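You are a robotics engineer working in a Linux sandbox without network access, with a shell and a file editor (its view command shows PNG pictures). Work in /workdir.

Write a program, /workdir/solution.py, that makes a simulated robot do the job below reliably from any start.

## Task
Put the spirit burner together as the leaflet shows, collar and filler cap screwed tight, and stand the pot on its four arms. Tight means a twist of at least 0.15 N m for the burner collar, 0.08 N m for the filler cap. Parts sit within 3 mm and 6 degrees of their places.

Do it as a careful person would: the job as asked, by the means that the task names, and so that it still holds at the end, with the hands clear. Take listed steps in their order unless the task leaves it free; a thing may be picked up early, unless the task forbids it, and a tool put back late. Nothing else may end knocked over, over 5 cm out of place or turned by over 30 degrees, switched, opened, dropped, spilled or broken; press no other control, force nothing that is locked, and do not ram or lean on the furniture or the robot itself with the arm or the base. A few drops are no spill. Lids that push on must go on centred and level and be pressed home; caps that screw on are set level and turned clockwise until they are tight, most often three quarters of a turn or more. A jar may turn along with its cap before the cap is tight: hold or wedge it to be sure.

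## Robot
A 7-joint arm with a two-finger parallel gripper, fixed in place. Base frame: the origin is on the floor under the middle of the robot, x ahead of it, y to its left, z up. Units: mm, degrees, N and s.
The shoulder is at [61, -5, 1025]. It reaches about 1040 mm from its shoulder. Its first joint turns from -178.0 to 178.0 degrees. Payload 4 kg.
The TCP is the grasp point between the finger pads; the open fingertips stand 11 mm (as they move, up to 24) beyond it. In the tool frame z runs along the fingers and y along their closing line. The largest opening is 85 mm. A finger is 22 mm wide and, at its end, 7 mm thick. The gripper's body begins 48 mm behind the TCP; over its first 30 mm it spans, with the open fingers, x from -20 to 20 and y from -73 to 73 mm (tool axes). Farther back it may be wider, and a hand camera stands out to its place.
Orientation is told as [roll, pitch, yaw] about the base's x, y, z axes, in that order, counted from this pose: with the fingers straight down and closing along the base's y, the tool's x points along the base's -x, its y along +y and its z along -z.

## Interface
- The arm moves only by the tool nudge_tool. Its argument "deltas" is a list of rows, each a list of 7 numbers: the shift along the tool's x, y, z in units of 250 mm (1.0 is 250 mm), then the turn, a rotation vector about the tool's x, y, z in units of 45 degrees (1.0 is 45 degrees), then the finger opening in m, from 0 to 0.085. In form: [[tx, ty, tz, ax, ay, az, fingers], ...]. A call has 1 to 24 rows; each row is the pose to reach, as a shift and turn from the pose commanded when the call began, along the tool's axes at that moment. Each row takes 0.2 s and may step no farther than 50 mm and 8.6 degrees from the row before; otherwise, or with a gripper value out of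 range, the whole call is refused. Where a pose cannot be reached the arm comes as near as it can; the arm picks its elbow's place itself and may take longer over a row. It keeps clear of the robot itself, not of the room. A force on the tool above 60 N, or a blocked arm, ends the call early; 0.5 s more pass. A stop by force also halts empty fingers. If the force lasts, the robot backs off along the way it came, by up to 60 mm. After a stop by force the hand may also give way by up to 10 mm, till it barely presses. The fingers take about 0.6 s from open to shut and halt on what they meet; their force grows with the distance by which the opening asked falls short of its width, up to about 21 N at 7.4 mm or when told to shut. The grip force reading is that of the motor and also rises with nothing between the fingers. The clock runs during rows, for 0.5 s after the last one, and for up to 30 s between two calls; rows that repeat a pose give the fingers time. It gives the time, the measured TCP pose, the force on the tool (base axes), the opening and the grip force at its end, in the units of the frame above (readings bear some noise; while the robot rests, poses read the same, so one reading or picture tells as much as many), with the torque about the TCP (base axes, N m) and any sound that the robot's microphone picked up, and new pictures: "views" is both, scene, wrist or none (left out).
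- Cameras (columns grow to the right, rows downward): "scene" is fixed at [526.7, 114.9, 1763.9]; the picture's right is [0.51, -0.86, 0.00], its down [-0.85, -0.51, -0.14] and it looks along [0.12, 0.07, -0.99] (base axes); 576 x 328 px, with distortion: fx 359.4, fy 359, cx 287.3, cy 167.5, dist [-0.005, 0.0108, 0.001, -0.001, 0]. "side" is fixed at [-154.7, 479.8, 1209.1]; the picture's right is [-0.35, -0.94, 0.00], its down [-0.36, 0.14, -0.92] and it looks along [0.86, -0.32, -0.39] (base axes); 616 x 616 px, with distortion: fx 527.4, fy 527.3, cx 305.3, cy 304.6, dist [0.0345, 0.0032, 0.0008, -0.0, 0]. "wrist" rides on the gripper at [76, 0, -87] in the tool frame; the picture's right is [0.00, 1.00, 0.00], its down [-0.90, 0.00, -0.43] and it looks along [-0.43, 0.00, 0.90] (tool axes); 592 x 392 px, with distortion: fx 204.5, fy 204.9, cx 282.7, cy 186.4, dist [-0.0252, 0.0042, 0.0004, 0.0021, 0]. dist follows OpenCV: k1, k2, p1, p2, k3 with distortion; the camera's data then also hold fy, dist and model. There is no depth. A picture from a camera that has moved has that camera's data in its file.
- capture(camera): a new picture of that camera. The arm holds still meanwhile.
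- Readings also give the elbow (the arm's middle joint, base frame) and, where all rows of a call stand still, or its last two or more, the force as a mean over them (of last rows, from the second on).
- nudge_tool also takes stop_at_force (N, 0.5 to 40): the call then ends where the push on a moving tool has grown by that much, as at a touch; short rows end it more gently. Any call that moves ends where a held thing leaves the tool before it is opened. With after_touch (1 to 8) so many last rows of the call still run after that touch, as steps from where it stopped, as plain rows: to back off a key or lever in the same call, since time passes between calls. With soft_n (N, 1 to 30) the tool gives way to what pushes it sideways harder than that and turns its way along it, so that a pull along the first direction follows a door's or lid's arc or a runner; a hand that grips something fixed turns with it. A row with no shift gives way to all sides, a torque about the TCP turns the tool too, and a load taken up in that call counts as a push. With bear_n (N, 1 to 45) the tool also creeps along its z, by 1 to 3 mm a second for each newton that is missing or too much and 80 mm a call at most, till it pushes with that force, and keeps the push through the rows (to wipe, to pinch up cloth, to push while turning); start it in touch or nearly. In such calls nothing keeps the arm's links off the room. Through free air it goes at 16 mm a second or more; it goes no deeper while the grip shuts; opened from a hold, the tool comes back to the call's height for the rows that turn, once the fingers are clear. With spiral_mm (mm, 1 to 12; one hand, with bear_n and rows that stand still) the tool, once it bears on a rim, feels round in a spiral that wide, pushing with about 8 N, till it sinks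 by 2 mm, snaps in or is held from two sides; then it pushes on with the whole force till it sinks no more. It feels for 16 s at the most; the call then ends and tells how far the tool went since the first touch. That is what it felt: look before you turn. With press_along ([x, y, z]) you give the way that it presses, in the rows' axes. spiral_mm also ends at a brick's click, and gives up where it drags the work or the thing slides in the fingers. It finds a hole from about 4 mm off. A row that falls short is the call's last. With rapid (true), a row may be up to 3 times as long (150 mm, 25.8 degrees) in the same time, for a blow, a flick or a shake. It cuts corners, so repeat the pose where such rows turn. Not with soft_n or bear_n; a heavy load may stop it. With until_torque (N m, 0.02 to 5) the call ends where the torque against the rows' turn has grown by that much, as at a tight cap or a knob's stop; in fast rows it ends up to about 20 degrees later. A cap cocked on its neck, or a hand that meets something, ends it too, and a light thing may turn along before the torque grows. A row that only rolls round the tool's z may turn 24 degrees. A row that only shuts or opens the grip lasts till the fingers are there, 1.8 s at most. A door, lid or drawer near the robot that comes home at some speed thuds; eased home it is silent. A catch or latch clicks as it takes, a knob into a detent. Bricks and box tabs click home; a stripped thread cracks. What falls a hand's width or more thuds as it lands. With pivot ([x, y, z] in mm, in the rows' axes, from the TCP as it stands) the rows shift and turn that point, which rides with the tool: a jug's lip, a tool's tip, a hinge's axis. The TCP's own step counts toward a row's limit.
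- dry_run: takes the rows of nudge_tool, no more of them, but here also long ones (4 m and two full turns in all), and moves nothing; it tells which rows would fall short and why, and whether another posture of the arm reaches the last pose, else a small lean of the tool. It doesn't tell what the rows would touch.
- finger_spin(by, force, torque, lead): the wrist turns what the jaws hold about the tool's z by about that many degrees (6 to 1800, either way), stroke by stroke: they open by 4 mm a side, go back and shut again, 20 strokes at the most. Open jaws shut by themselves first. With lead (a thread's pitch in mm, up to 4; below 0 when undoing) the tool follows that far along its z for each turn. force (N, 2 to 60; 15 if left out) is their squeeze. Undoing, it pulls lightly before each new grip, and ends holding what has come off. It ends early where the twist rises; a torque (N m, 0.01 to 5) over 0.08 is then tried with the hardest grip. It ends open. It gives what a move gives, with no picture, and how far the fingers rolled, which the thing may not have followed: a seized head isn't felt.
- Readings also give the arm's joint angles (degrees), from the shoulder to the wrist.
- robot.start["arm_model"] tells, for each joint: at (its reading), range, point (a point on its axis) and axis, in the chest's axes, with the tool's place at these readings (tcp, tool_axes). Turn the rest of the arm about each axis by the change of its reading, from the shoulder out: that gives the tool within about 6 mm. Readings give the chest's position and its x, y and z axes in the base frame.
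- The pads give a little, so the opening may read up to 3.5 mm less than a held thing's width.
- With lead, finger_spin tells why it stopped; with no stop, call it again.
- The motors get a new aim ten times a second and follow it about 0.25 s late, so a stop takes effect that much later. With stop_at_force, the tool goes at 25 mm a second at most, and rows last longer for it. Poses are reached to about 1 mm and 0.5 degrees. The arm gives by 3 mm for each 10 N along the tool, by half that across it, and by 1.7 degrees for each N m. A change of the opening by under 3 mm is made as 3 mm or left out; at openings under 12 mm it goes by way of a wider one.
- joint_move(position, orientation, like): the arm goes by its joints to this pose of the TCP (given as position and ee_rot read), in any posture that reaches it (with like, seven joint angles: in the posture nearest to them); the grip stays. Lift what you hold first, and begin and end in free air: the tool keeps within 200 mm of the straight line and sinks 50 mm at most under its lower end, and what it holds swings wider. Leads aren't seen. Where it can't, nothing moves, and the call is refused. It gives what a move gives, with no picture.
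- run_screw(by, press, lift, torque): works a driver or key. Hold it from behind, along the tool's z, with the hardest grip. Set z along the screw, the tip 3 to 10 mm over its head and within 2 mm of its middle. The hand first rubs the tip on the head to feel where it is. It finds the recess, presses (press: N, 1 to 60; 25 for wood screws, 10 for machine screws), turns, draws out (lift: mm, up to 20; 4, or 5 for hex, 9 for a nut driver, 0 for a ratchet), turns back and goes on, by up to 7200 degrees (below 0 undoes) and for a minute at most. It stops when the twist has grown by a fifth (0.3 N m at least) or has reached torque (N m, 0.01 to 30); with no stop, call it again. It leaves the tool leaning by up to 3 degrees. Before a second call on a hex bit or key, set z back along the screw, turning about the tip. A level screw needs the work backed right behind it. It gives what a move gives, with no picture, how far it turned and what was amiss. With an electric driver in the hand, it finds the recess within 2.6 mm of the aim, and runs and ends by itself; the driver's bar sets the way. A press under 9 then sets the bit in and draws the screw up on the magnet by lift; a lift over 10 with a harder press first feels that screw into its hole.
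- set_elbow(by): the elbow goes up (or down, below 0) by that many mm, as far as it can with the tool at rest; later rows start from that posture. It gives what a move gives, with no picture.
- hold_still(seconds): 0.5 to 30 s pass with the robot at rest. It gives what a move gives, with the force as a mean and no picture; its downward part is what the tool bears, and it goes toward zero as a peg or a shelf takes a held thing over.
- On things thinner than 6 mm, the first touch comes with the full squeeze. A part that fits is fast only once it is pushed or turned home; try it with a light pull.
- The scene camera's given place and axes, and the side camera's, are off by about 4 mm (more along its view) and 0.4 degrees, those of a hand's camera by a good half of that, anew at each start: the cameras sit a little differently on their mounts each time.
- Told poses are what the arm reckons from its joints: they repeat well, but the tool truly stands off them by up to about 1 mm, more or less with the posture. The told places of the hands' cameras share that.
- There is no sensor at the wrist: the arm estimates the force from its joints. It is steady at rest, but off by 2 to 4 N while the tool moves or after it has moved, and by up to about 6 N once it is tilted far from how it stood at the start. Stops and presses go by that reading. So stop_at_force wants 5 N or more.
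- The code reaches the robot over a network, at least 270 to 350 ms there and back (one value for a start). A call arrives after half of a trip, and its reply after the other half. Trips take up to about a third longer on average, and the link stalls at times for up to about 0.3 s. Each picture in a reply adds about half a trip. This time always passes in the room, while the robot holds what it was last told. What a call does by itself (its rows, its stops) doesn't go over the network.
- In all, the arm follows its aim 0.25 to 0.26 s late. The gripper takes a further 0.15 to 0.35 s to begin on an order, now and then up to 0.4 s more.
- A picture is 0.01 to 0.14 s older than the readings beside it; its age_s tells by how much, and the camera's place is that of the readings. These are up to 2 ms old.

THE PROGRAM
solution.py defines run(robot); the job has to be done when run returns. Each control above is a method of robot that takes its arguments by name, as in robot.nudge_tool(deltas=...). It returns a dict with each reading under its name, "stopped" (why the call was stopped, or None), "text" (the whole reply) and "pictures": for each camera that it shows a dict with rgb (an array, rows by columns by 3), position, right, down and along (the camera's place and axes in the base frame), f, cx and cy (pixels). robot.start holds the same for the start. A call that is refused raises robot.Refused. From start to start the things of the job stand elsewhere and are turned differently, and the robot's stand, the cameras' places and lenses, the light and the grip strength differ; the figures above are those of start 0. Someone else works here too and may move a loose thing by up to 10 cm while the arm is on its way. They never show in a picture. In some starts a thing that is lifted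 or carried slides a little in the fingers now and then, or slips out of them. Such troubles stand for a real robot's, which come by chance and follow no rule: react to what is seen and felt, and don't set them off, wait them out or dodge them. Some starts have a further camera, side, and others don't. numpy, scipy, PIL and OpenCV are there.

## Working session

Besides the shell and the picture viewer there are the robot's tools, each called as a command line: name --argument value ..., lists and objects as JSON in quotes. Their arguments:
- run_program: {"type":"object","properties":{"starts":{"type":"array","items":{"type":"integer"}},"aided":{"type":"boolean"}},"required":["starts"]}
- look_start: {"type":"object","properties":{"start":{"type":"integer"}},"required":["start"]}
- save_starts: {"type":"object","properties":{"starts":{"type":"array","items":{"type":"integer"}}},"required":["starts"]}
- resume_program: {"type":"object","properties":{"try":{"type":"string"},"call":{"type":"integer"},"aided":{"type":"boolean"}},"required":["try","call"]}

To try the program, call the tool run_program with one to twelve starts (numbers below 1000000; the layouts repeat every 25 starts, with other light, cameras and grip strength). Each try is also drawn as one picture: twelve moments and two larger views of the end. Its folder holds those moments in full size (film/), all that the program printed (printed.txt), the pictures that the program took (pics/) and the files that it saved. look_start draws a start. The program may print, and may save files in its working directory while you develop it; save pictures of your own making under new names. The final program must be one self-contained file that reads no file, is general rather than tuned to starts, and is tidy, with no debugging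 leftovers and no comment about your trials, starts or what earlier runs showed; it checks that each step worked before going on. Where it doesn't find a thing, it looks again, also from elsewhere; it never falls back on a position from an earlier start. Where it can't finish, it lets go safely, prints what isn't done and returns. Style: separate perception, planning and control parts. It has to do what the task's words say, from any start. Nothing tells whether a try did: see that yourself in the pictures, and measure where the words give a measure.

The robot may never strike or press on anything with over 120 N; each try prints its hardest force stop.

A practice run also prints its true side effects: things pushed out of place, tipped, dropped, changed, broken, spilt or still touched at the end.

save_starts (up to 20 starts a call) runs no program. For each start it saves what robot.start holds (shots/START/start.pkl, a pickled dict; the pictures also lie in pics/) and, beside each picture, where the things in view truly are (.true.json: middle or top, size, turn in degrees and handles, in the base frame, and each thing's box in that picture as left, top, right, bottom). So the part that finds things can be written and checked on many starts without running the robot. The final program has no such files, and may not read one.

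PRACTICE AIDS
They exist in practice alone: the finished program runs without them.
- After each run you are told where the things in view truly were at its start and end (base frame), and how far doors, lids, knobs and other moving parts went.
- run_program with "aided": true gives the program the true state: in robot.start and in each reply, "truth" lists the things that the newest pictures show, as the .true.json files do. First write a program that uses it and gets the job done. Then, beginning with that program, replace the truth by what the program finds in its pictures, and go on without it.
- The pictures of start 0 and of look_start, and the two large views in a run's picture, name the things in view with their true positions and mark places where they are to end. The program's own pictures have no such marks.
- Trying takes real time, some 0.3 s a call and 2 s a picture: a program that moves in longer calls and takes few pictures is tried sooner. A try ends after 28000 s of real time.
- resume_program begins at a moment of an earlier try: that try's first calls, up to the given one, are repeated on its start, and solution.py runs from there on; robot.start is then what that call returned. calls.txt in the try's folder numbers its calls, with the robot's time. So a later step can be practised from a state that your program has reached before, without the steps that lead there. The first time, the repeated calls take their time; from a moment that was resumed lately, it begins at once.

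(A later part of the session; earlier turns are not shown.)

```bash
cd /workdir; wc -l src/*.py; cat dev/build.sh; cat src/1_geometry.py src/2_catalogue.py
```

```text
  269 src/1_geometry.py
  171 src/2_catalogue.py
  186 src/3_views.py
  293 src/4_finding.py
  401 src/5_planning.py
   91 src/7_control.py
  378 src/8_job.py
 1789 total
#!/bin/bash
cd /workdir; cat src/*.py $@ dev/hooks.py > solution.py; python3 -m py_compile solution.py
"""Puts the spirit burner together and stands the pot on it.

Parts: geometry, catalogue (what the things look like), perception, planning, control and the job.
Units are mm, degrees, N and N m; places are in the robot's base frame unless said otherwise.
"""
import collections
import contextlib
import functools
import itertools
from dataclasses import dataclass, field, replace

import cv2
import numpy as np
from scipy.spatial.transform import Rotation

# ======================================================================================
# Geometry
# ======================================================================================

X, Y, Z = np.eye(3)


def turn(vector):
    """The rotation matrix of a rotation vector."""
    return cv2.Rodrigues(np.radians(np.asarray(vector, float)))[0]


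def turn_vector(matrix):
    return Rotation.from_matrix(matrix).as_rotvec(degrees=True)


def turn_between(a, b):
    """The rotation vector of the shortest turn from direction a to direction b."""
    axis = np.cross(a, b)
    if norm(axis) < 1e-9:
        return np.zeros(3) if a @ b > 0 else 180 * unit(np.cross(a, X if abs(a[0]) < 0.9 else Y))
    return unit(axis) * angle_between(a, b)


def angle_between(a, b):
    return np.degrees(np.arctan2(norm(np.cross(a, b)), a @ b))


def norm(vectors):
    return np.linalg.norm(vectors, axis=-1)


def unit(vectors):
    return vectors / np.maximum(norm(vectors), 1e-12)[..., None]


def wrap(angle):
    return (angle + 180) % 360 - 180


def bearing(vector):
    return np.degrees(np.arctan2(vector[1], vector[0]))


def direction(angle):
    return np.array([np.cos(np.radians(angle)), np.sin(np.radians(angle)), 0])


def at_height(point, z):
    return np.array([point[0], point[1], z], float)


class Pose:
    """A rigid placement: position p and rotation matrix R."""

    def __init__(self, p=(0, 0, 0), R=np.eye(3)):
        self.p = np.array(p, float)
        self.R = R

    def __matmul__(self, other):
        return Pose(self.p + self.R @ other.p, self.R @ other.R)

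    def inverse(self):
        return Pose(-self.p @ self.R, self.R.T)

    def shifted(self, shift):
        return Pose(self.p + shift, self.R)

    def turned(self, vector, centre):
        matrix = turn(vector)
        return Pose(centre + matrix @ (self.p - centre), matrix @ self.R)

    def to_outer(self, points):
        return np.asarray(points) @ self.R.T + self.p

    def to_inner(self, points):
        return (np.asarray(points) - self.p) @ self.R

    @property
    def axis(self):
        return self.R[:, 2]

    @property
    def yaw(self):
        return bearing(self.R[:, 0])

    @property
    def tilt(self):
        return angle_between(self.axis, Z)


def upright(p, yaw=0):
    return Pose(p, turn(Z * yaw))


def along(start, end, spacing):
    """Evenly spread points between two ends."""
    count = int(np.clip(norm(end - start) / spacing, 2, 60))
    return start + (np.arange(count)[:, None] + 0.5) / count * (end - start)


class Lathe:
    """A turned solid. The (radius, height) profile runs up its outside and down its bore."""

    def __init__(self, profile, smooth=(), pose=Pose()):
        self.pose = pose
        profile = np.array(profile, float)
        walls = np.c_[profile[:-1], profile[1:]]
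        level = walls[:, 1] == walls[:, 3]
        self.flats, self.walls = walls[level], walls[~level]
        self.outer_walls = self.walls[self.walls[:, 3] > self.walls[:, 1]]
        points, tangents, corners = [], [], []
        for index, (r, z) in enumerate(profile):
            angles = np.linspace(0, 2 * np.pi, int(np.clip(3 * r, 24, 140)), endpoint=False)
            circle = np.c_[np.cos(angles), np.sin(angles), 0 * angles]
            corners.append(circle * r + Z * z)
            if r > 0 and index not in smooth:
                points.append(corners[-1])
                tangents.append(np.cross(Z, circle))
        self.rims = np.vstack(points), np.vstack(tangents)
        self.corners = np.vstack(corners)

    def edges(self, eye):
        """Points and tangents of the rims, and of the outline as seen from the eye."""
        points, tangents = [self.rims[0]], [self.rims[1]]
        for r0, z0, r1, z1 in self.outer_walls:
            cosine = (r0 + (r1 - r0) / (z1 - z0) * (eye[2] - z0)) / max(norm(eye[:2]), 1e-6)
            if z1 - z0 > 2.5 and abs(cosine) < 1:
                for side in (-1, 1):
                    out = direction(bearing(eye) + side * np.degrees(np.arccos(cosine)))
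                    start, end = out * r0 + Z * z0, out * r1 + Z * z1
                    points.append(along(start, end, 1.5))
                    tangents.append(np.tile(unit(end - start), (len(points[-1]), 1)))
        return np.vstack(points), np.vstack(tangents)

    def depth(self, eye, rays):
        """How far each ray runs before it meets the solid."""
        dx, dy, dz = rays.T[:, :, None]
        with np.errstate(all="ignore"):
            r0, z0, r1, _ = self.flats.T
            t = (z0 - eye[2]) / dz
            r = np.hypot(eye[0] + t * dx, eye[1] + t * dy)
            hits = [np.where(((r - r0) * (r - r1) <= 0) & (t > 0), t, np.inf)]
            r0, z0, r1, z1 = self.walls.T
            slope = (r1 - r0) / (z1 - z0)
            radius = r0 + slope * (eye[2] - z0)
            a = dx ** 2 + dy ** 2 - (slope * dz) ** 2
            b = eye[0] * dx + eye[1] * dy - radius * slope * dz
            root = np.sqrt(b * b - a * (eye[:2] @ eye[:2] - radius ** 2) - 1e-4)
            for t in ((-b - root) / a, (-b + root) / a):
                z = eye[2] + t * dz
                hits.append(np.where(((z - z0) * (z - z1) <= 0) & (t > 0), t, np.inf))
        return np.hstack(hits).min(1)

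    def distance(self, points):
        """Signed distance to the solid, its bore counting as filled."""
        r, z = norm(points[:, :2])[:, None], points[:, 2:]
        r0, z0, r1, z1 = self.outer_walls.T
        out = r - r0 - (r1 - r0) * np.clip((z - z0) / (z1 - z0), 0, 1)
        beyond = np.maximum(z0 - z, z - z1)
        return np.where((out > 0) & (beyond > 0), np.hypot(out, beyond), np.maximum(out, beyond)).min(1)


class Prism:
    """A convex (x, z) outline drawn out along y. One that is not solid is a mere drawing."""

    def __init__(self, outline, half_width, pose=Pose(), solid=True):
        self.pose, self.solid = pose, solid
        outline = cv2.convexHull(np.array(outline, np.float32))[:, 0].astype(float)
        ring = np.insert(outline, 1, 0, axis=1)
        sides = np.roll(ring, -1, 0) - ring
        normals = unit(np.cross(Y, sides))
        self.normals = np.vstack([normals, Y, -Y])
        self.offsets = np.r_[(normals * ring).sum(1), half_width, half_width]
        half = Y * half_width
        self.corners = np.vstack([ring - half, ring + half])
        self.lines = [line for a, b in zip(ring, ring + sides)
                      for line in ((a - half, b - half), (a + half, b + half), (a - half, a + half))]

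    def rims(self):
        points = [along(start, end, 2) for start, end in self.lines]
        return np.vstack(points), np.vstack([np.tile(unit(p[1] - p[0]), (len(p), 1)) for p in points])

    def edges(self, eye):
        return self.rims

    def depth(self, eye, rays):
        slopes = rays @ self.normals.T
        with np.errstate(all="ignore"):
            t = (self.offsets - 0.02 - self.normals @ eye) / slopes
        enter = np.where(slopes < 0, t, -np.inf).max(1)
        leave = np.where(slopes >= 0, t, np.inf).min(1)
        return np.where(self.solid & (enter < leave) & (enter > 0), enter, np.inf)

    def distance(self, points):
        return (points @ self.normals.T - self.offsets).max(1)


def block(x0, x1, half_width, z0, z1, pose=Pose(), solid=True):
    return Prism([(x0, z0), (x1, z0), (x1, z1), (x0, z1)], half_width, pose, solid)


class Shape:
    """Some solids that together make one thing."""

    def __init__(self, *solids):
        self.solids = solids
        self.corners = np.vstack([s.pose.to_outer(s.corners) for s in solids])
        self.middle = (self.corners.min(0) + self.corners.max(0)) / 2
        self.radius = norm(self.corners - self.middle).max()
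        self.heart = (solids[0].corners.min(0) + solids[0].corners.max(0)) / 2

    def edges(self, eye):
        found = [(s.pose, *s.edges(s.pose.to_inner(eye))) for s in self.solids]
        return (np.vstack([pose.to_outer(points) for pose, points, _ in found]),
                np.vstack([tangents @ pose.R.T for pose, _, tangents in found]))

    def depth(self, eye, rays):
        return np.min([s.depth(s.pose.to_inner(eye), rays @ s.pose.R) for s in self.solids], axis=0)

    def distance(self, points):
        return np.min([s.distance(s.pose.to_inner(points)) for s in self.solids], axis=0)


@dataclass(eq=False)
class Body:
    """A shape at a pose."""
    shape: Shape
    pose: Pose

    @property
    def middle(self):
        return self.pose.to_outer(self.shape.middle)

    @property
    def corners(self):
        return self.pose.to_outer(self.shape.corners)

    def hides(self, eye, points):
        """Which of the points lie behind this body as seen from the eye."""
        eye, points = self.pose.to_inner(eye), self.pose.to_inner(points)
        lengths, rays = norm(points - eye), unit(points - eye)
        hidden = norm(np.cross(rays, self.shape.middle - eye)) < self.shape.radius
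        if hidden.any():
            hidden[hidden] = self.shape.depth(eye, rays[hidden]) < lengths[hidden] - 0.4
        return hidden

    def gap(self, points, limit):
        """The least distance from the points to this body, up to a limit."""
        near = points[norm(points - self.middle) < self.shape.radius + limit]
        return min(limit, self.shape.distance(self.pose.to_inner(near)).min()) if len(near) else limit


# ======================================================================================
# Catalogue: the things of the job and the robot's hand. Each thing's origin is at its foot.
# ======================================================================================

PEG = np.array([43.0, 0, 0])
FILLER = np.array([0, -43.0, 0])
SOCKET_BEARINGS = (45, 135, 225, 315)
SOCKET_RADIUS = 66.0
BOARD_HALF = np.array([270.0, 150.0])
BOARD_THICKNESS = 12.0
TANK_RADIUS = 81.2
THREAD_LEAD = 1.5
THREAD_DEPTH = 4.4

TANK = Shape(
    Lathe([(82, 0), (TANK_RADIUS, 7.2), (55, 2), (55, 31), (54, 32), (25.4, 32.4), (23.4, 37), (10.4, 37),
           (9.7, 47.7), (7.4, 47.9), (7.4, 10), (0, 10)], smooth=(0, 3, 10)),
    Lathe([(5.8, 32), (5.2, 43), (3.4, 43.2), (0, 43.2)], pose=Pose(FILLER)),
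    Lathe([(6.5, 32), (6.5, 41), (5.1, 46), (0, 46)], smooth=(1,), pose=Pose(PEG)),
    *[block(56.6, 75.3, 5.3, 2, 36, upright((0, 0, 0), b)) for b in SOCKET_BEARINGS],
    *[block(58.5, 73.5, 3.5, 10, 36, upright((0, 0, 0), b), solid=False) for b in SOCKET_BEARINGS])
WICK = Shape(Lathe([(0, 0), (6, 0), (6, 42), (5.3, 42), (5.3, 49), (4.3, 50), (0, 50)], smooth=(4,)))
SEAL = Shape(Lathe([(6.5, 0), (10.5, 0), (10.5, 4), (6.5, 4), (6.5, 0)], smooth=(4,)))
COLLAR = Shape(Lathe([(11, 0), (16, 0), (16, 18), (6.4, 18), (6.4, 14), (11, 14), (11, 0)], smooth=(5, 6)))
CROWN = Shape(Lathe([(6.6, 0), (13.4, 0), (13.5, 13), (6.6, 9), (6.6, 0)], smooth=(4,)))
CAP = Shape(Lathe([(6.5, 0), (10.5, 0), (10.5, 19), (10, 19.6), (0, 19.6)], smooth=(2,)))
GUARD = Shape(Lathe([(0, 0), (29, 0), (29, 38), (25.8, 38), (25.8, 0.1), (0, 0.1)], smooth=(4,)))
SNUFFER = Shape(Lathe([(8.5, 0), (10.2, 0), (10.2, 18), (3.5, 27), (3.5, 30), (6.6, 30), (6.6, 38), (5.5, 40),
                       (0, 40)], smooth=(3, 4, 6)))
POT_ARM = Shape(block(-5.9, 5.9, 1.9, 0, 63.5), Prism([(-5.9, 63.5), (5.9, 63.5), (45.9, 68.7), (45.9, 75), (-5.9, 75)], 1.9))
POT = Shape(
    Lathe([(0, 0), (29.5, 0), (31, 4), (24.7, 47.5), (26.3, 64), (27.8, 66), (25.5, 66.2), (23.7, 47.5), (29, 2), (0, 2)],
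          smooth=(1, 3, 4, 7, 8)),
    Lathe([(2.9, 0), (2.9, 21), (5.8, 21), (5.8, 82), (0, 82)], smooth=(0,), pose=Pose((24, 0, 49.8), turn(Y * 70.8))))
POT_MOUTH = Shape(Lathe([(0, 66), (25.5, 66), (25.5, 66.3), (0, 66.3)]))
WICK_BLOCK = Shape(block(-18, 18, 18, 0, 20))
RACK = Shape(block(-72, 72, 22, 0, 25))
BOARD = Shape(block(-BOARD_HALF[0], BOARD_HALF[0], BOARD_HALF[1], -BOARD_THICKNESS, 0))


def likely(*margins):
    return np.clip(0.5 + np.min(margins, axis=0) / 0.15, 0, 1)


# How well a pixel fits a colour, from its redness r, yellowness y and brightness v: logarithms, 0 for the board.
COLOURS = {
    "red": lambda r, y, v: likely(r - 0.42, 0.25 * r + 0.1 - y),
    "copper": lambda r, y, v: likely(r - 0.35 * y - 0.2, y - 0.25 * r - 0.06),
    "brass": lambda r, y, v: likely(y - r - 0.28, r + 0.1),
    "wood": lambda r, y, v: likely(r - 0.1, 0.42 - r, y - 0.15, 0.28 + r - y),
    "grey": lambda r, y, v: likely(0.12 - abs(r), 0.15 - abs(y), v + 0.6, 0.35 - v),
    "dark": lambda r, y, v: likely(0.17 - abs(r), 0.22 - abs(y), (-0.36 - v) / 2),
    "steel": lambda r, y, v: likely(0.17 - abs(r), 0.25 - abs(y), (abs(v) - 0.25) / 2),
}


def attitudes(*tilts, about=Y):
    """Rotations that tilt a thing and then turn it round the vertical, from pairs of a tilt and a count."""
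    return [turn(Z * 360 * k / count) @ turn(about * tilt) for tilt, count in tilts for k in range(count)]


ANY_TILT = attitudes((0, 1), (30, 8), (60, 12), (92, 16), (120, 12), (150, 8), (180, 1))


@dataclass(eq=False)
class Hold:
    """A way to grip a part: the pads press on a line through a centre, from any of some closing directions."""
    closings: list
    line: np.ndarray
    centre: np.ndarray
    length: float
    width: float
    depth: float
    plate: bool = False


def by_side(low, high, tips, width, closings=range(0, 360, 15)):
    """A hold on the side between two heights, best with the fingertips at a third."""
    middle = (low + high) / 2
    return Hold([direction(c) for c in closings], Z, Z * middle, high - low, width, middle - tips)


def by_ends(height, diameter):
    return Hold([Z, -Z], -X, Z * height / 2, diameter, height, diameter / 4)


@dataclass(eq=False)
class Thing:
    """A loose thing. A part has a seat in the tank's frame; on its way down it may catch at two heights, its rims.
    It topples from the tilt tipping; a part without one stands only in a holder."""
    name: str
    shape: Shape
    colour: str
    holds: tuple = ()
    seat: Pose = None
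    rims: tuple = ()
    torque: float = 0
    keyed: bool = False
    reversible: bool = False
    tipping: float = 0
    blank: Shape = None
    attitudes: list = field(default_factory=lambda: ANY_TILT)


TUBE = Thing("wick tube", WICK, "steel", (by_side(22, 42, 35.5, 12), by_ends(50, 12)), Pose(Z * 14), (48, 48))
ARMS = [Thing(f"pot arm {number}", POT_ARM, "dark",
              (by_side(51, 75, 53, 4, (90, 270)), Hold([X, -X], Z, Z * 48, 20, 12, 8, plate=True),
               Hold([X, -X], Z, X * 20 + Z * 72, 6, 51.8, 10, plate=True), Hold([Z, -Z], X, Z * 37.5, 12, 75, 6, plate=True)),
              upright(direction(socket) * SOCKET_RADIUS + Z * 14, socket + 180), (36, 36), keyed=True,
              attitudes=attitudes((90, 24), (-90, 24), about=X))
        for number, socket in enumerate(SOCKET_BEARINGS, 1)]
PARTS = [
    TUBE,
    Thing("fibre seal", SEAL, "red", (by_side(0, 4, 0.8, 21),), Pose(Z * 48), (64, 56), reversible=True, tipping=79),
    Thing("burner collar", COLLAR, "brass", (by_side(0, 18, 7, 31.5), by_ends(18, 32)), Pose(Z * 38), (64, 48),
          torque=0.24, tipping=60),
    Thing("flame crown", CROWN, "dark", (by_side(0, 13, 3, 27), by_ends(13, 26)), Pose(Z * 56), (64, 64), tipping=60),
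    Thing("filler cap", CAP, "red", (by_side(0, 19.6, 8, 21), by_ends(19.6, 21)), Pose(FILLER + Z * 32.6), (44, 43),
          torque=0.14, tipping=46),
    Thing("wind guard", GUARD, "steel", (by_side(10, 38, 24, 58), by_ends(38, 58)), Pose(Z * 32), (70, 37),
          reversible=True, tipping=55),
    Thing("copper snuffer", SNUFFER, "copper", (by_side(0, 18, 8, 21), by_ends(40, 12)), Pose(PEG + Z * 32), (47, 46),
          tipping=30),
    *ARMS,
    Thing("pot", POT, "copper", (by_side(34, 66, 34, 55),), Pose(Z * 88), (96, 96), keyed=True, tipping=40, blank=POT_MOUTH,
          attitudes=attitudes((0, 72)) + attitudes((95, 30), (-95, 30), about=X)),
]
# Each holder with the parts that it may hold, and its slots.
HOLDERS = {
    Thing("arm rack", RACK, "wood", rims=(25, 25), keyed=True, attitudes=attitudes((0, 36))[:18]):
        (ARMS, [[upright((x, 0, 5), yaw) @ Pose(R=turn(Y * 2)) for yaw in (90, -90)] for x in (-57, -19, 19, 57)]),
    Thing("wick block", WICK_BLOCK, "wood", rims=(20, 20), keyed=True, attitudes=attitudes((0, 24))[:6]):
        ([TUBE], [[Pose(Z * 5)]]),
}

FULL_OPENING = 85.0
PAD_HALF_WIDTH = 11.0
PAD_LENGTH = 37.5
UPPER_ARM, FOREARM, WRIST_LENGTH = 420.8, 314.4, 309.5
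SHOULDER = np.array([60.0, 0, 1025])
CAMERA_MOUNT = Pose((75.7, 0, -87), turn(Y * -25.53) @ turn(Z * 90))
FINGER_FRAMES = [upright((0, 0, 0), side) for side in (90, -90)]
HAND_BODY = (
    block(35, 80, 46, -172, -143), block(-55, -30, 17, -127, -88),
    Prism([(66, -88), (88, -78), (98, -103), (76, -115), (35, -128), (35, -118)], 14),
    Lathe([(0, -355), *[(46, z) for z in range(-355, -190, 20)], (42, -170), (38, -140), (38, -110), (0, -110)]))


def tip_reach(opening):
    """How far the fingertips stand beyond the TCP."""
    return np.interp(opening, (0, 12, 21, 32, 45, 60, 72, 85), (24, 24, 23.8, 23.1, 21.5, 18.6, 15.5, 11.1))


def pads(opening):
    tip = tip_reach(opening)
    half = [(PAD_HALF_WIDTH, tip - PAD_LENGTH), (PAD_HALF_WIDTH, tip - 3.7), (PAD_HALF_WIDTH - 2.5, tip)]
    outline = [(side * x, z) for x, z in half for side in (1, -1)]
    return [Prism(outline, 3.35, Pose(Y * side * (opening / 2 + 3.45))) for side in (1, -1)]


@functools.cache
def fingers(opening):
    """The pads, the links that carry them and the palm."""
    tip, y = tip_reach(opening), opening / 2
    links = [([(y + 7, tip - 4), (y + 12, tip - 7), (y + 14, tip - 36), (y + 7, tip - 38)], 8),
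             ([(y + 2, tip - 39), (y + 14, tip - 32), (y + 32, tip - 46), (69, -66), (69, -96), (y + 2, tip - 50)], 14),
             ([(y + 2, tip - 40), (y + 12, tip - 37), (y + 15, tip - 46), (19, -82), (6, -74)], 20)]
    return Shape(*pads(opening), *[Prism(*link, frame) for link in links for frame in FINGER_FRAMES],
                 block(-34, 34, 42, -105, -64))
```

```bash
cd /workdir; cat src/5_planning.py
```

```text
# ======================================================================================
# Planning
# ======================================================================================

DOWN = np.diag([1.0, -1, -1])
MOST_ROLL = 162
MOST_LEAN = 60
LEAST_REACH, MOST_REACH = 270, 731
LIFT = 30
HOVER = 13
PITCHES = [*np.arange(-180, -20, 7.5), *range(-20, 21, 2), *np.arange(22.5, 180, 7.5)]
REGRIP_COST = 4
STROKE = 100
# The board's surroundings are not known. For bands of height over the board: how far beyond its edge the hand may go.
LEEWAY = ((-np.inf, 68, 26), (68, 195, 40), (195, 285, 140))


def pointing_down(heading):
    """The tool's axes with the fingers straight down and the camera's side toward a heading."""
    return turn(Z * heading) @ DOWN


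def lean_and_heading(axes):
    lean = turn_between(-Z, axes[:, 2])
    return lean, bearing(turn(-lean) @ axes[:, 0])


def plain_roll(tool):
    """About what the last joint reads at a pose that does not lean."""
    return wrap(lean_and_heading(tool.R)[1] - bearing(tool.p - SHOULDER))


def to_wrist(tool):
    return tool.p - WRIST_LENGTH * tool.axis - SHOULDER


def strain(tool):
    """0 where the arm takes a pose with ease, more near its limits and infinite beyond them."""
    reach = to_wrist(tool)
    length, left = norm(reach), unit(np.cross(Z, reach))
    if not LEAST_REACH < length < MOST_REACH or norm(reach[:2]) < 150:
        return np.inf
    dip = np.arccos((length ** 2 + FOREARM ** 2 - UPPER_ARM ** 2) / (2 * length * FOREARM))
    forearm = turn(left * np.degrees(dip)) @ unit(reach)
    hinge = np.cross(forearm, tool.axis)
    hinge *= np.copysign(1, hinge @ left)
    roll = np.degrees(np.arctan2(tool.R[:, 0] @ hinge, tool.R[:, 0] @ np.cross(tool.axis, hinge)))
    roll, bend = max(abs(roll), abs(plain_roll(tool))), angle_between(forearm, tool.axis)
    if roll > MOST_ROLL or bend > 110:
        return np.inf
    swing = angle_between(hinge, left)
    return max(0, roll - 100) / 40 + max(0, length - 710) / 25 + max(0, bend - 95) / 15 + max(0, swing - 45) / 30


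def within_reach(tool):
    """The pose leaned outward as little as it takes to reach it."""
    outward = np.cross(unit(at_height(tool.p - SHOULDER, 0)), Z)
    leaned = (tool.turned(outward * lean, tool.p) for lean in range(0, 45, 2))
    return next((pose for pose in leaned if norm(to_wrist(pose)) < MOST_REACH - 6), tool)


def turning(start, goal):
    """The cost of rolling the wrist from one pose to another."""
    return abs(plain_roll(goal) - plain_roll(start)) / 200


def passage(start, goals, joint, step=45, swing=8):
    """Poses along straight lines through the goals, turning the way that keeps the last joint in range."""
    poses, roll = [], joint + wrap(plain_roll(start) - joint)
    for goal in goals:
        (lean, heading), (new_lean, new_heading) = lean_and_heading(start.R), lean_and_heading(goal.R)
        change = wrap(new_heading - heading)
        if abs(change) > 20:
            change += 360 * round((plain_roll(goal) - roll - change) / 360)
        count = int(max(norm(goal.p - start.p) / step, np.hypot(change, 1.3 * norm(new_lean - lean)) / swing)) + 1
        for share in np.arange(1, count + 1) / count:
            axes = turn(lean + share * (new_lean - lean)) @ pointing_down(heading + share * change)
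            poses.append(Pose(start.p + share * (goal.p - start.p), axes))
        start, roll = goal, roll + change + wrap(plain_roll(goal) - roll - change)
    return poses


def cheapest(options, appraise, patience=400):
    """The best of the options, pairs of a cost and an item. appraise gives an item's further cost and its result.

    Once one will do, only so many more are tried as patience allows.
    """
    least, best = np.inf, None
    for cost, item in sorted(options, key=lambda option: option[0]):
        patience -= least < np.inf
        if cost >= least or patience < 0:
            break
        further, result = appraise(item)
        if cost + further < least:
            least, best = cost + further, result
    return least, best


@functools.cache
def hand_points(opening):
    """Points all over the hand, and how far each has to stay from the ground."""
    solids = (*fingers(opening).solids, *HAND_BODY)
    margins = [0.6] * 2 + [1.5] * 6 + [8] * (len(solids) - 8)
    points = [s.pose.to_outer(np.vstack([s.corners[:12], s.rims[0][::1 + int(np.sqrt(2 * margin))]]))
              for s, margin in zip(solids, margins)]
    tips = itertools.product((-PAD_HALF_WIDTH, PAD_HALF_WIDTH), (-opening / 2 - 4, opening / 2 + 4), [tip_reach(opening)])
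    points[0] = np.vstack([points[0], list(tips)])
    return np.vstack(points), np.concatenate([np.full(len(p), margin) for p, margin in zip(points, margins)])


@functools.cache
def approaches(part):
    """The ways to come at a part: each a hold, the tool's pitch against its line and the tool's pose on the part."""
    found = []
    for hold in part.holds:
        for closing, pitch in itertools.product(hold.closings, PITCHES):
            way = turn(closing * pitch) @ -hold.line
            axes = np.transpose([np.cross(closing, way), closing, way])
            found.append((hold, pitch, Pose(hold.centre + way * (hold.depth - tip_reach(hold.width)), axes)))
    return found


@functools.cache
def bites(hold, pitch):
    """Where the hold's centre may lie on the pads, with the tool pitched against its line; each with a cost."""
    line = np.linspace(-0.5, 0.5, 25) * hold.length

    def contact(side, depth, angle):
        back = depth + line * np.cos(np.radians(angle))
        inside = np.min([PAD_HALF_WIDTH - abs(side + line * np.sin(np.radians(angle))), back, PAD_LENGTH - back], axis=0)
        return np.clip(inside / 4, 0, 1).mean() * (inside.max() > 1.5)

    found = []
    for side, deeper in itertools.product((0, -3, 3, -6, 6, -9, 9), np.arange(-9, 9.1, 1.5)):
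        share = contact(side, hold.depth + deeper, pitch) / contact(0, hold.depth, 0)
        if share > 0.15:
            cost = 3 * max(0, 1 - share) + (side / 8) ** 2 + abs(deeper) / 10
            found.append((cost, np.array([side, 0, tip_reach(hold.width) - hold.depth - deeper])))
    # A thin plate that lies flat can only be nipped with the pads' lowest corners.
    if hold.plate and 30 <= abs(pitch) <= 90:
        down = turn(Y * np.copysign(90 - abs(pitch), pitch)) @ Z
        corner = np.array([PAD_HALF_WIDTH * np.sign(round(down[0], 2)), 0, tip_reach(hold.width)])
        found.append((3, corner - 1.1 * down))
    return found


def settings(part, axis, regrip=REGRIP_COST):
    """The tool's leans that set a part down, given its axis in the tool's frame. Each comes with a cost, which counts
    the further grips that it takes to stand the part up."""
    found = []
    for lean in np.arange(-50, 51, 2.5):
        tilt = angle_between(DOWN @ turn(Y * lean) @ axis, Z)
        steep = abs(lean) / 100 + max(0, abs(lean) - 42) / 8
        if tilt < 0.45 * part.tipping:
            found.append((steep + 4 * tilt / part.tipping, lean))
        elif 80 < tilt < 110:
            found.append((steep + regrip + abs(tilt - 92) / 15, lean))
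        elif tilt > 170:
            found.append((steep + 2 * regrip + (180 - tilt) / 15, lean))
    return sorted(found)[:5]


@dataclass
class Grip:
    """A part in the hand: its pose in the tool's frame, and whether it goes to its seat, a slot or the board so."""
    part: Thing
    held: Pose
    width: float
    opening: float
    goal: str

    @property
    def stand_off(self):
        """The tool's step back that takes the fingertips well clear of the part."""
        return Pose(Z * (self.held.to_outer(self.part.shape.solids[0].corners)[:, 2].min() - tip_reach(self.width) - 22))

    @property
    def screwing(self):
        """Whether the part is one that screws on, and lies on the tool's axis."""
        return bool(self.part.torque) and self.held.tilt > 178 and norm(self.held.p[:2]) < 1.2


def central_grip(part):
    """The plain grip from above."""
    hold = part.holds[0]
    return Grip(part, Pose(Z * (hold.centre[2] + tip_reach(hold.width) - hold.depth), DOWN), hold.width, hold.width + 12, "seat")


class Planner:
    """Chooses where to look from, how to grip, where to set down and which way to go."""

    def __init__(self, bench):
        self.bench = bench

    def trespass(self, points):
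        beyond, heights = self.bench.beyond(points), points[:, 2] - self.bench.level
        return sum(beyond[(heights > low) & (heights <= high)].max(initial=free) - free for low, high, free in LEEWAY) / 10

    def crowding(self, points, room, without=None):
        """0 where the points have that much room to all things, more as they come closer, infinite at a touch."""
        gaps = np.array([body.gap(points, room) for body in self.bench.bodies(without)])
        return np.inf if gaps.min() < 0.3 else 3 * ((1 - gaps / room) ** 2).sum()

    def hazard(self, tool, opening, room, without=None):
        points, margins = hand_points(round(opening))
        points = tool.to_outer(points)
        if (points[:, 2] - margins < self.bench.ground(points, 1)).any():
            return np.inf
        return self.crowding(points, room, without)

    def exposure(self, tool, opening, room, without=None):
        """All that speaks against a pose of the hand."""
        return self.trespass(tool.to_outer(hand_points(round(opening))[0])) + self.hazard(tool, opening, room, without)

    def route(self, start, goal, joint, opening, grip=None):
        """Poses from the start to the goal, no higher than it takes to keep clear."""
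        def appraise(vias):
            poses, cost = passage(start, vias, joint, 18), 0
            for tool in poses[:-1]:
                points = tool.to_outer(hand_points(round(opening))[0])
                if grip:
                    points = np.vstack([points, (tool @ grip.held).to_outer(grip.part.shape.corners)])
                low = max(0, self.bench.level + 20 - points[:, 2].min()) / 5
                out_of_reach = not LEAST_REACH - 8 < norm(to_wrist(tool)) < MOST_REACH + 2
                cost += min(self.crowding(points, 20), 300) + self.trespass(points) + low + 100 * out_of_reach
            return cost / 3, passage(start, vias, joint)

        board, options = self.bench.board.pose, [(0, [goal])]
        inner = np.r_[np.maximum(BOARD_HALF - 100, 0), 0]
        middle = board.to_outer(np.clip(board.to_inner((start.p + goal.p) / 2), -inner, inner))
        for level in {max(start.p[2], goal.p[2], self.bench.level + rise) for rise in (0, 90, 120, 150, 190, 230)}:
            up, over = (within_reach(Pose(at_height(end.p, level), end.R)) for end in (start, goal))
            turning_round = [within_reach(Pose(at_height(middle, level), end.R)) for end in (start, goal)]
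            climb = (2 * level - start.p[2] - goal.p[2]) / 300
            options += [(climb + 0.1, [up, over, goal]), (climb + 1, [up, *turning_round, over, goal])]
        return cheapest(options, appraise)[1]

    def vantage(self, start, point, size, eyes):
        """The best pose for seeing all within a size of a point from one of the eyes, pairs of a cost and a place."""
        outward = np.cross(unit(at_height(point - SHOULDER, 0)), Z)
        around = point + size * np.array([X, -X, Y, -Y, 0 * Z])
        options = []
        for heading, lean in itertools.product(range(0, 360, 30), (0, 15, 30)):
            axes = turn(outward * lean) @ pointing_down(heading)
            extra = lean / 40 + turning(start, Pose(point, axes))
            for cost, eye in eyes:
                x, y, z = (point - eye) @ axes @ CAMERA_MOUNT.R
                if abs(x) < 0.85 * z and 1.6 * size - 0.7 * z < y < 0.6 * z:
                    options.append((cost + extra, Pose(eye - axes @ CAMERA_MOUNT.p, axes)))

        def appraise(tool):
            cost = strain(tool)
            if cost < np.inf:
                eye = tool.to_outer(CAMERA_MOUNT.p)
                blockers = [Body(fingers(round(FULL_OPENING)), tool),
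                            *[body for body in self.bench.bodies() if body.gap(around, 2) == 2]]
                cost += 3 * np.any([body.hides(eye, around) for body in blockers], axis=0).mean()
                cost += self.exposure(tool, FULL_OPENING, 25)
            return cost, tool

        return cheapest(options, appraise)[1]

    def lookouts(self, start, body, count):
        """Poses that show a body from near by and from different sides."""
        point, size = body.middle, max(15, 0.6 * body.shape.radius)
        rays = [turn(Z * side) @ turn(Y * slant) @ Z for slant in (20, 36) for side in range(0, 360, 30)] + [Z]
        chosen, poses = [], []
        for _ in range(count):
            eyes = []
            for ray, rise in itertools.product(rays, (0, 40, 90)):
                apart = min([angle_between(ray, other) for other in chosen] or [20 + angle_between(ray, Z)])
                eyes.append((max(0, 55 - apart) / 15 + rise / 50, point + ray / ray[2] * (118 + 1.6 * size + rise)))
            tool = self.vantage(poses[-1] if poses else start, point, size, eyes)
            if tool is not None:
                poses.append(tool)
                chosen.append(unit(tool.to_outer(CAMERA_MOUNT.p) - point))
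        return poses

    def stations(self, round_number):
        """Two rows of poses that show the board and its edges from above, other ones in each round."""
        board = self.bench.board.pose
        if board.to_inner(SHOULDER)[1] > 0:
            board = board @ upright(0 * Z, 180)
        shift, swing = ((0, 0), (40, 25), (-40, -25))[round_number % 3]
        row, axes = np.array([-230, -80, 80, 230]) + shift, pointing_down(board.yaw + 90 + swing)
        eyes = [(x, -75, 300) for x in row[::-1]] + [(x, 135, 300) for x in row]
        return [within_reach(Pose(board.to_outer(eye) - axes @ CAMERA_MOUNT.p, axes)) for eye in eyes]

    def allot_arms(self):
        """The arms are all alike: shares them out among the free sockets so that the robot is strained least."""
        bench = self.bench
        parts = [part for part in ARMS if part in bench.loose]
        racked = [bench.loose[part] for part in parts if part in bench.stowed]

        @functools.cache
        def effort(part, body):
            ends = body.pose, bench.tank.pose @ part.seat
            costs = [abs(pitch) / 30 + sum(strain((end @ tool).shifted(Z * LIFT)) for end in ends)
                     for _, pitch, tool in approaches(part) if abs(pitch) <= 20]
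            return np.minimum(sorted(costs)[:8], 10).mean() if body in racked else 0

        order = min(itertools.permutations(bench.loose[part] for part in parts), key=lambda bodies: sum(map(effort, parts, bodies)))
        bench.loose.update(zip(parts, order))
        bench.stowed = bench.stowed - set(ARMS) | {part for part in parts if bench.loose[part] in racked}

    def grip(self, start, part, body, tries=0):
        """The best grip on a part: one that takes it to its seat, else one that sets it down in a better way. The
        more tries it has had, the more it counts to get on."""
        options, regrip = [], REGRIP_COST * np.clip(tries, 1, 3)
        for hold, pitch, on_part in approaches(part):
            tool, axes = body.pose @ on_part, on_part.R.T
            lean = 180 - tool.tilt
            if lean > MOST_LEAN:
                continue
            cost = max(strain(tool), strain(tool.shifted(Z * LIFT))) + part.holds.index(hold) / 2 + lean / 50
            cost += turning(start, tool) + 4 * abs(tool.R[2, 1])
            cost += self.trespass(tool.to_outer(hand_points(round(hold.width + 14))[0]))
            standing = body.pose.tilt < 5 and abs(pitch) <= 30
            slender = not part.tipping and abs(pitch) <= 50
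            if hold.line[2] and (standing or slender):
                options.append((cost + abs(pitch) / 30 + bool(pitch and part.torque), (hold, pitch, axes, "seat")))
            if slender and part not in self.bench.stowed:
                options.append((cost + abs(pitch) / 30 + regrip, (hold, pitch, axes, "slot")))
            for further, _ in settings(part, axes[:, 2], regrip)[:1]:
                options.append((cost + regrip + further, (hold, pitch, axes, "board")))
        return cheapest(options, lambda option: self.appraise_grip(part, body, *option), 60)[1]

    def appraise_grip(self, part, body, hold, pitch, axes, goal):
        """The cost and the grip for the best place of the part on the pads, with the tool turned as given."""
        def appraise(option):
            place, spare = option
            grip = Grip(part, Pose(place - axes @ hold.centre, axes), hold.width, hold.width + spare, goal)
            tool = body.pose @ grip.held.inverse()
            for opening, back in ((grip.width, 0), (grip.opening, 0), (grip.opening, 12), (grip.opening, 30)):
                points, margins = hand_points(round(opening))
                points = tool.to_outer(points - Z * back)
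                if (points[:, 2] - margins < self.bench.ground(points, 1)).any():
                    return np.inf, None
                if opening > grip.width and body.gap(points, 1.5) < 1.5:
                    return np.inf, None
            return max(self.hazard(tool.shifted(tool.axis * -back), grip.opening, 6, part) for back in (0, 15, 35)), grip

        options = [(bite_cost + spare_cost, (place, spare)) for bite_cost, place in bites(hold, pitch)
                   for spare_cost, spare in ((0, 14), (0.6, 8)) if not (goal == "seat" and place[0] and part.torque)]
        cost, grip = cheapest(options, appraise, 12)
        if grip and goal != "board":
            berths = [self.bench.seat(part)] if goal == "seat" else self.bench.free_slots(part)
            docking = self.docking(body.pose @ grip.held.inverse(), grip, berths, patience=0)[0]
            cost += docking if part.keyed or docking == np.inf else 0
        return cost, grip

    def docking(self, start, grip, berths, patience=72):
        """The cost of the best of the berths for a gripped part, and that berth with the part turned the best way. For a
        part that screws on, that is where each stroke begins."""
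        part, options = grip.part, []
        for berth, yaw in itertools.product(berths, [0] if part.keyed else range(0, 360, 5 if grip.screwing else 15)):
            berth = replace(berth, seat=berth.seat @ upright(0 * Z, yaw))
            tool = berth.host.pose @ berth.seat @ grip.held.inverse()
            options.append((turning(start, tool) / 2, (berth, tool)))

        def appraise(option):
            berth, tool = option
            poses = [tool.turned(-Z * angle, tool.p) for angle in (np.linspace(0, STROKE, 5) if grip.screwing else [0])]
            cost = max(map(strain, [*poses, tool.shifted(Z * (berth.entry + HOVER - berth.seat.p[2]))]))
            if cost < np.inf:
                cost += max(self.exposure(pose, grip.width + 12, 8, part) for pose in poses)
            return cost, berth

        return cheapest(options, appraise, patience)

    def resting(self, start, grip):
        """The tool's pose for setting a part down on a free spot of the board, as nearly upright as may be."""
        part, bench = grip.part, self.bench
        places = bench.board.pose.to_outer(grid(*(BOARD_HALF - 45), 25).reshape(-1, 3))
        free = np.min([body.shape.distance(body.pose.to_inner(places + Z * 4)) for body in bench.bodies(part)], axis=0)
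        costs = norm(places - start.p) / 400 + np.maximum(0, part.shape.radius + 55 - free) / 15
        hand, margins = hand_points(round(grip.width))
        options = []
        for cost, lean in settings(part, grip.held.axis) or [(0, 0)]:
            leaning = Pose(R=DOWN @ turn(Y * lean))
            body = Body(part.shape, leaning @ grip.held)
            foot = body.corners[:, 2].min()
            lowest = min(foot, (leaning.to_outer(hand)[:, 2] - margins).min())
            leaning = leaning.shifted(-at_height(body.pose.to_outer(part.shape.heart), lowest))
            for index, heading in itertools.product(np.argsort(costs)[:30], range(0, 360, 30)):
                tool = upright(places[index], heading) @ leaning
                options.append((cost + (foot - lowest) / 5 + costs[index] + turning(start, tool), (tool, places[index])))

        def appraise(option):
            tool, place = option
            body = Body(part.shape, tool @ grip.held)
            cost = max(strain(tool), strain(tool.shifted(Z * 60)))
            if cost < np.inf:
                cost += self.exposure(tool.shifted(Z), grip.opening, 20, part) + self.crowding(body.corners, 25, part)
            if cost < np.inf and body.pose.tilt > 60:
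                side = bearing(body.pose.axis)
                next_grip = upright(place + Z * 32 + direction(side) * 18, side) @ Pose(R=turn(Y * 47) @ pointing_down(180))
                cost += min(6, strain(next_grip) + self.exposure(next_grip, grip.opening, 10, part))
            return cost, tool

        return cheapest(options, appraise)[1]
```

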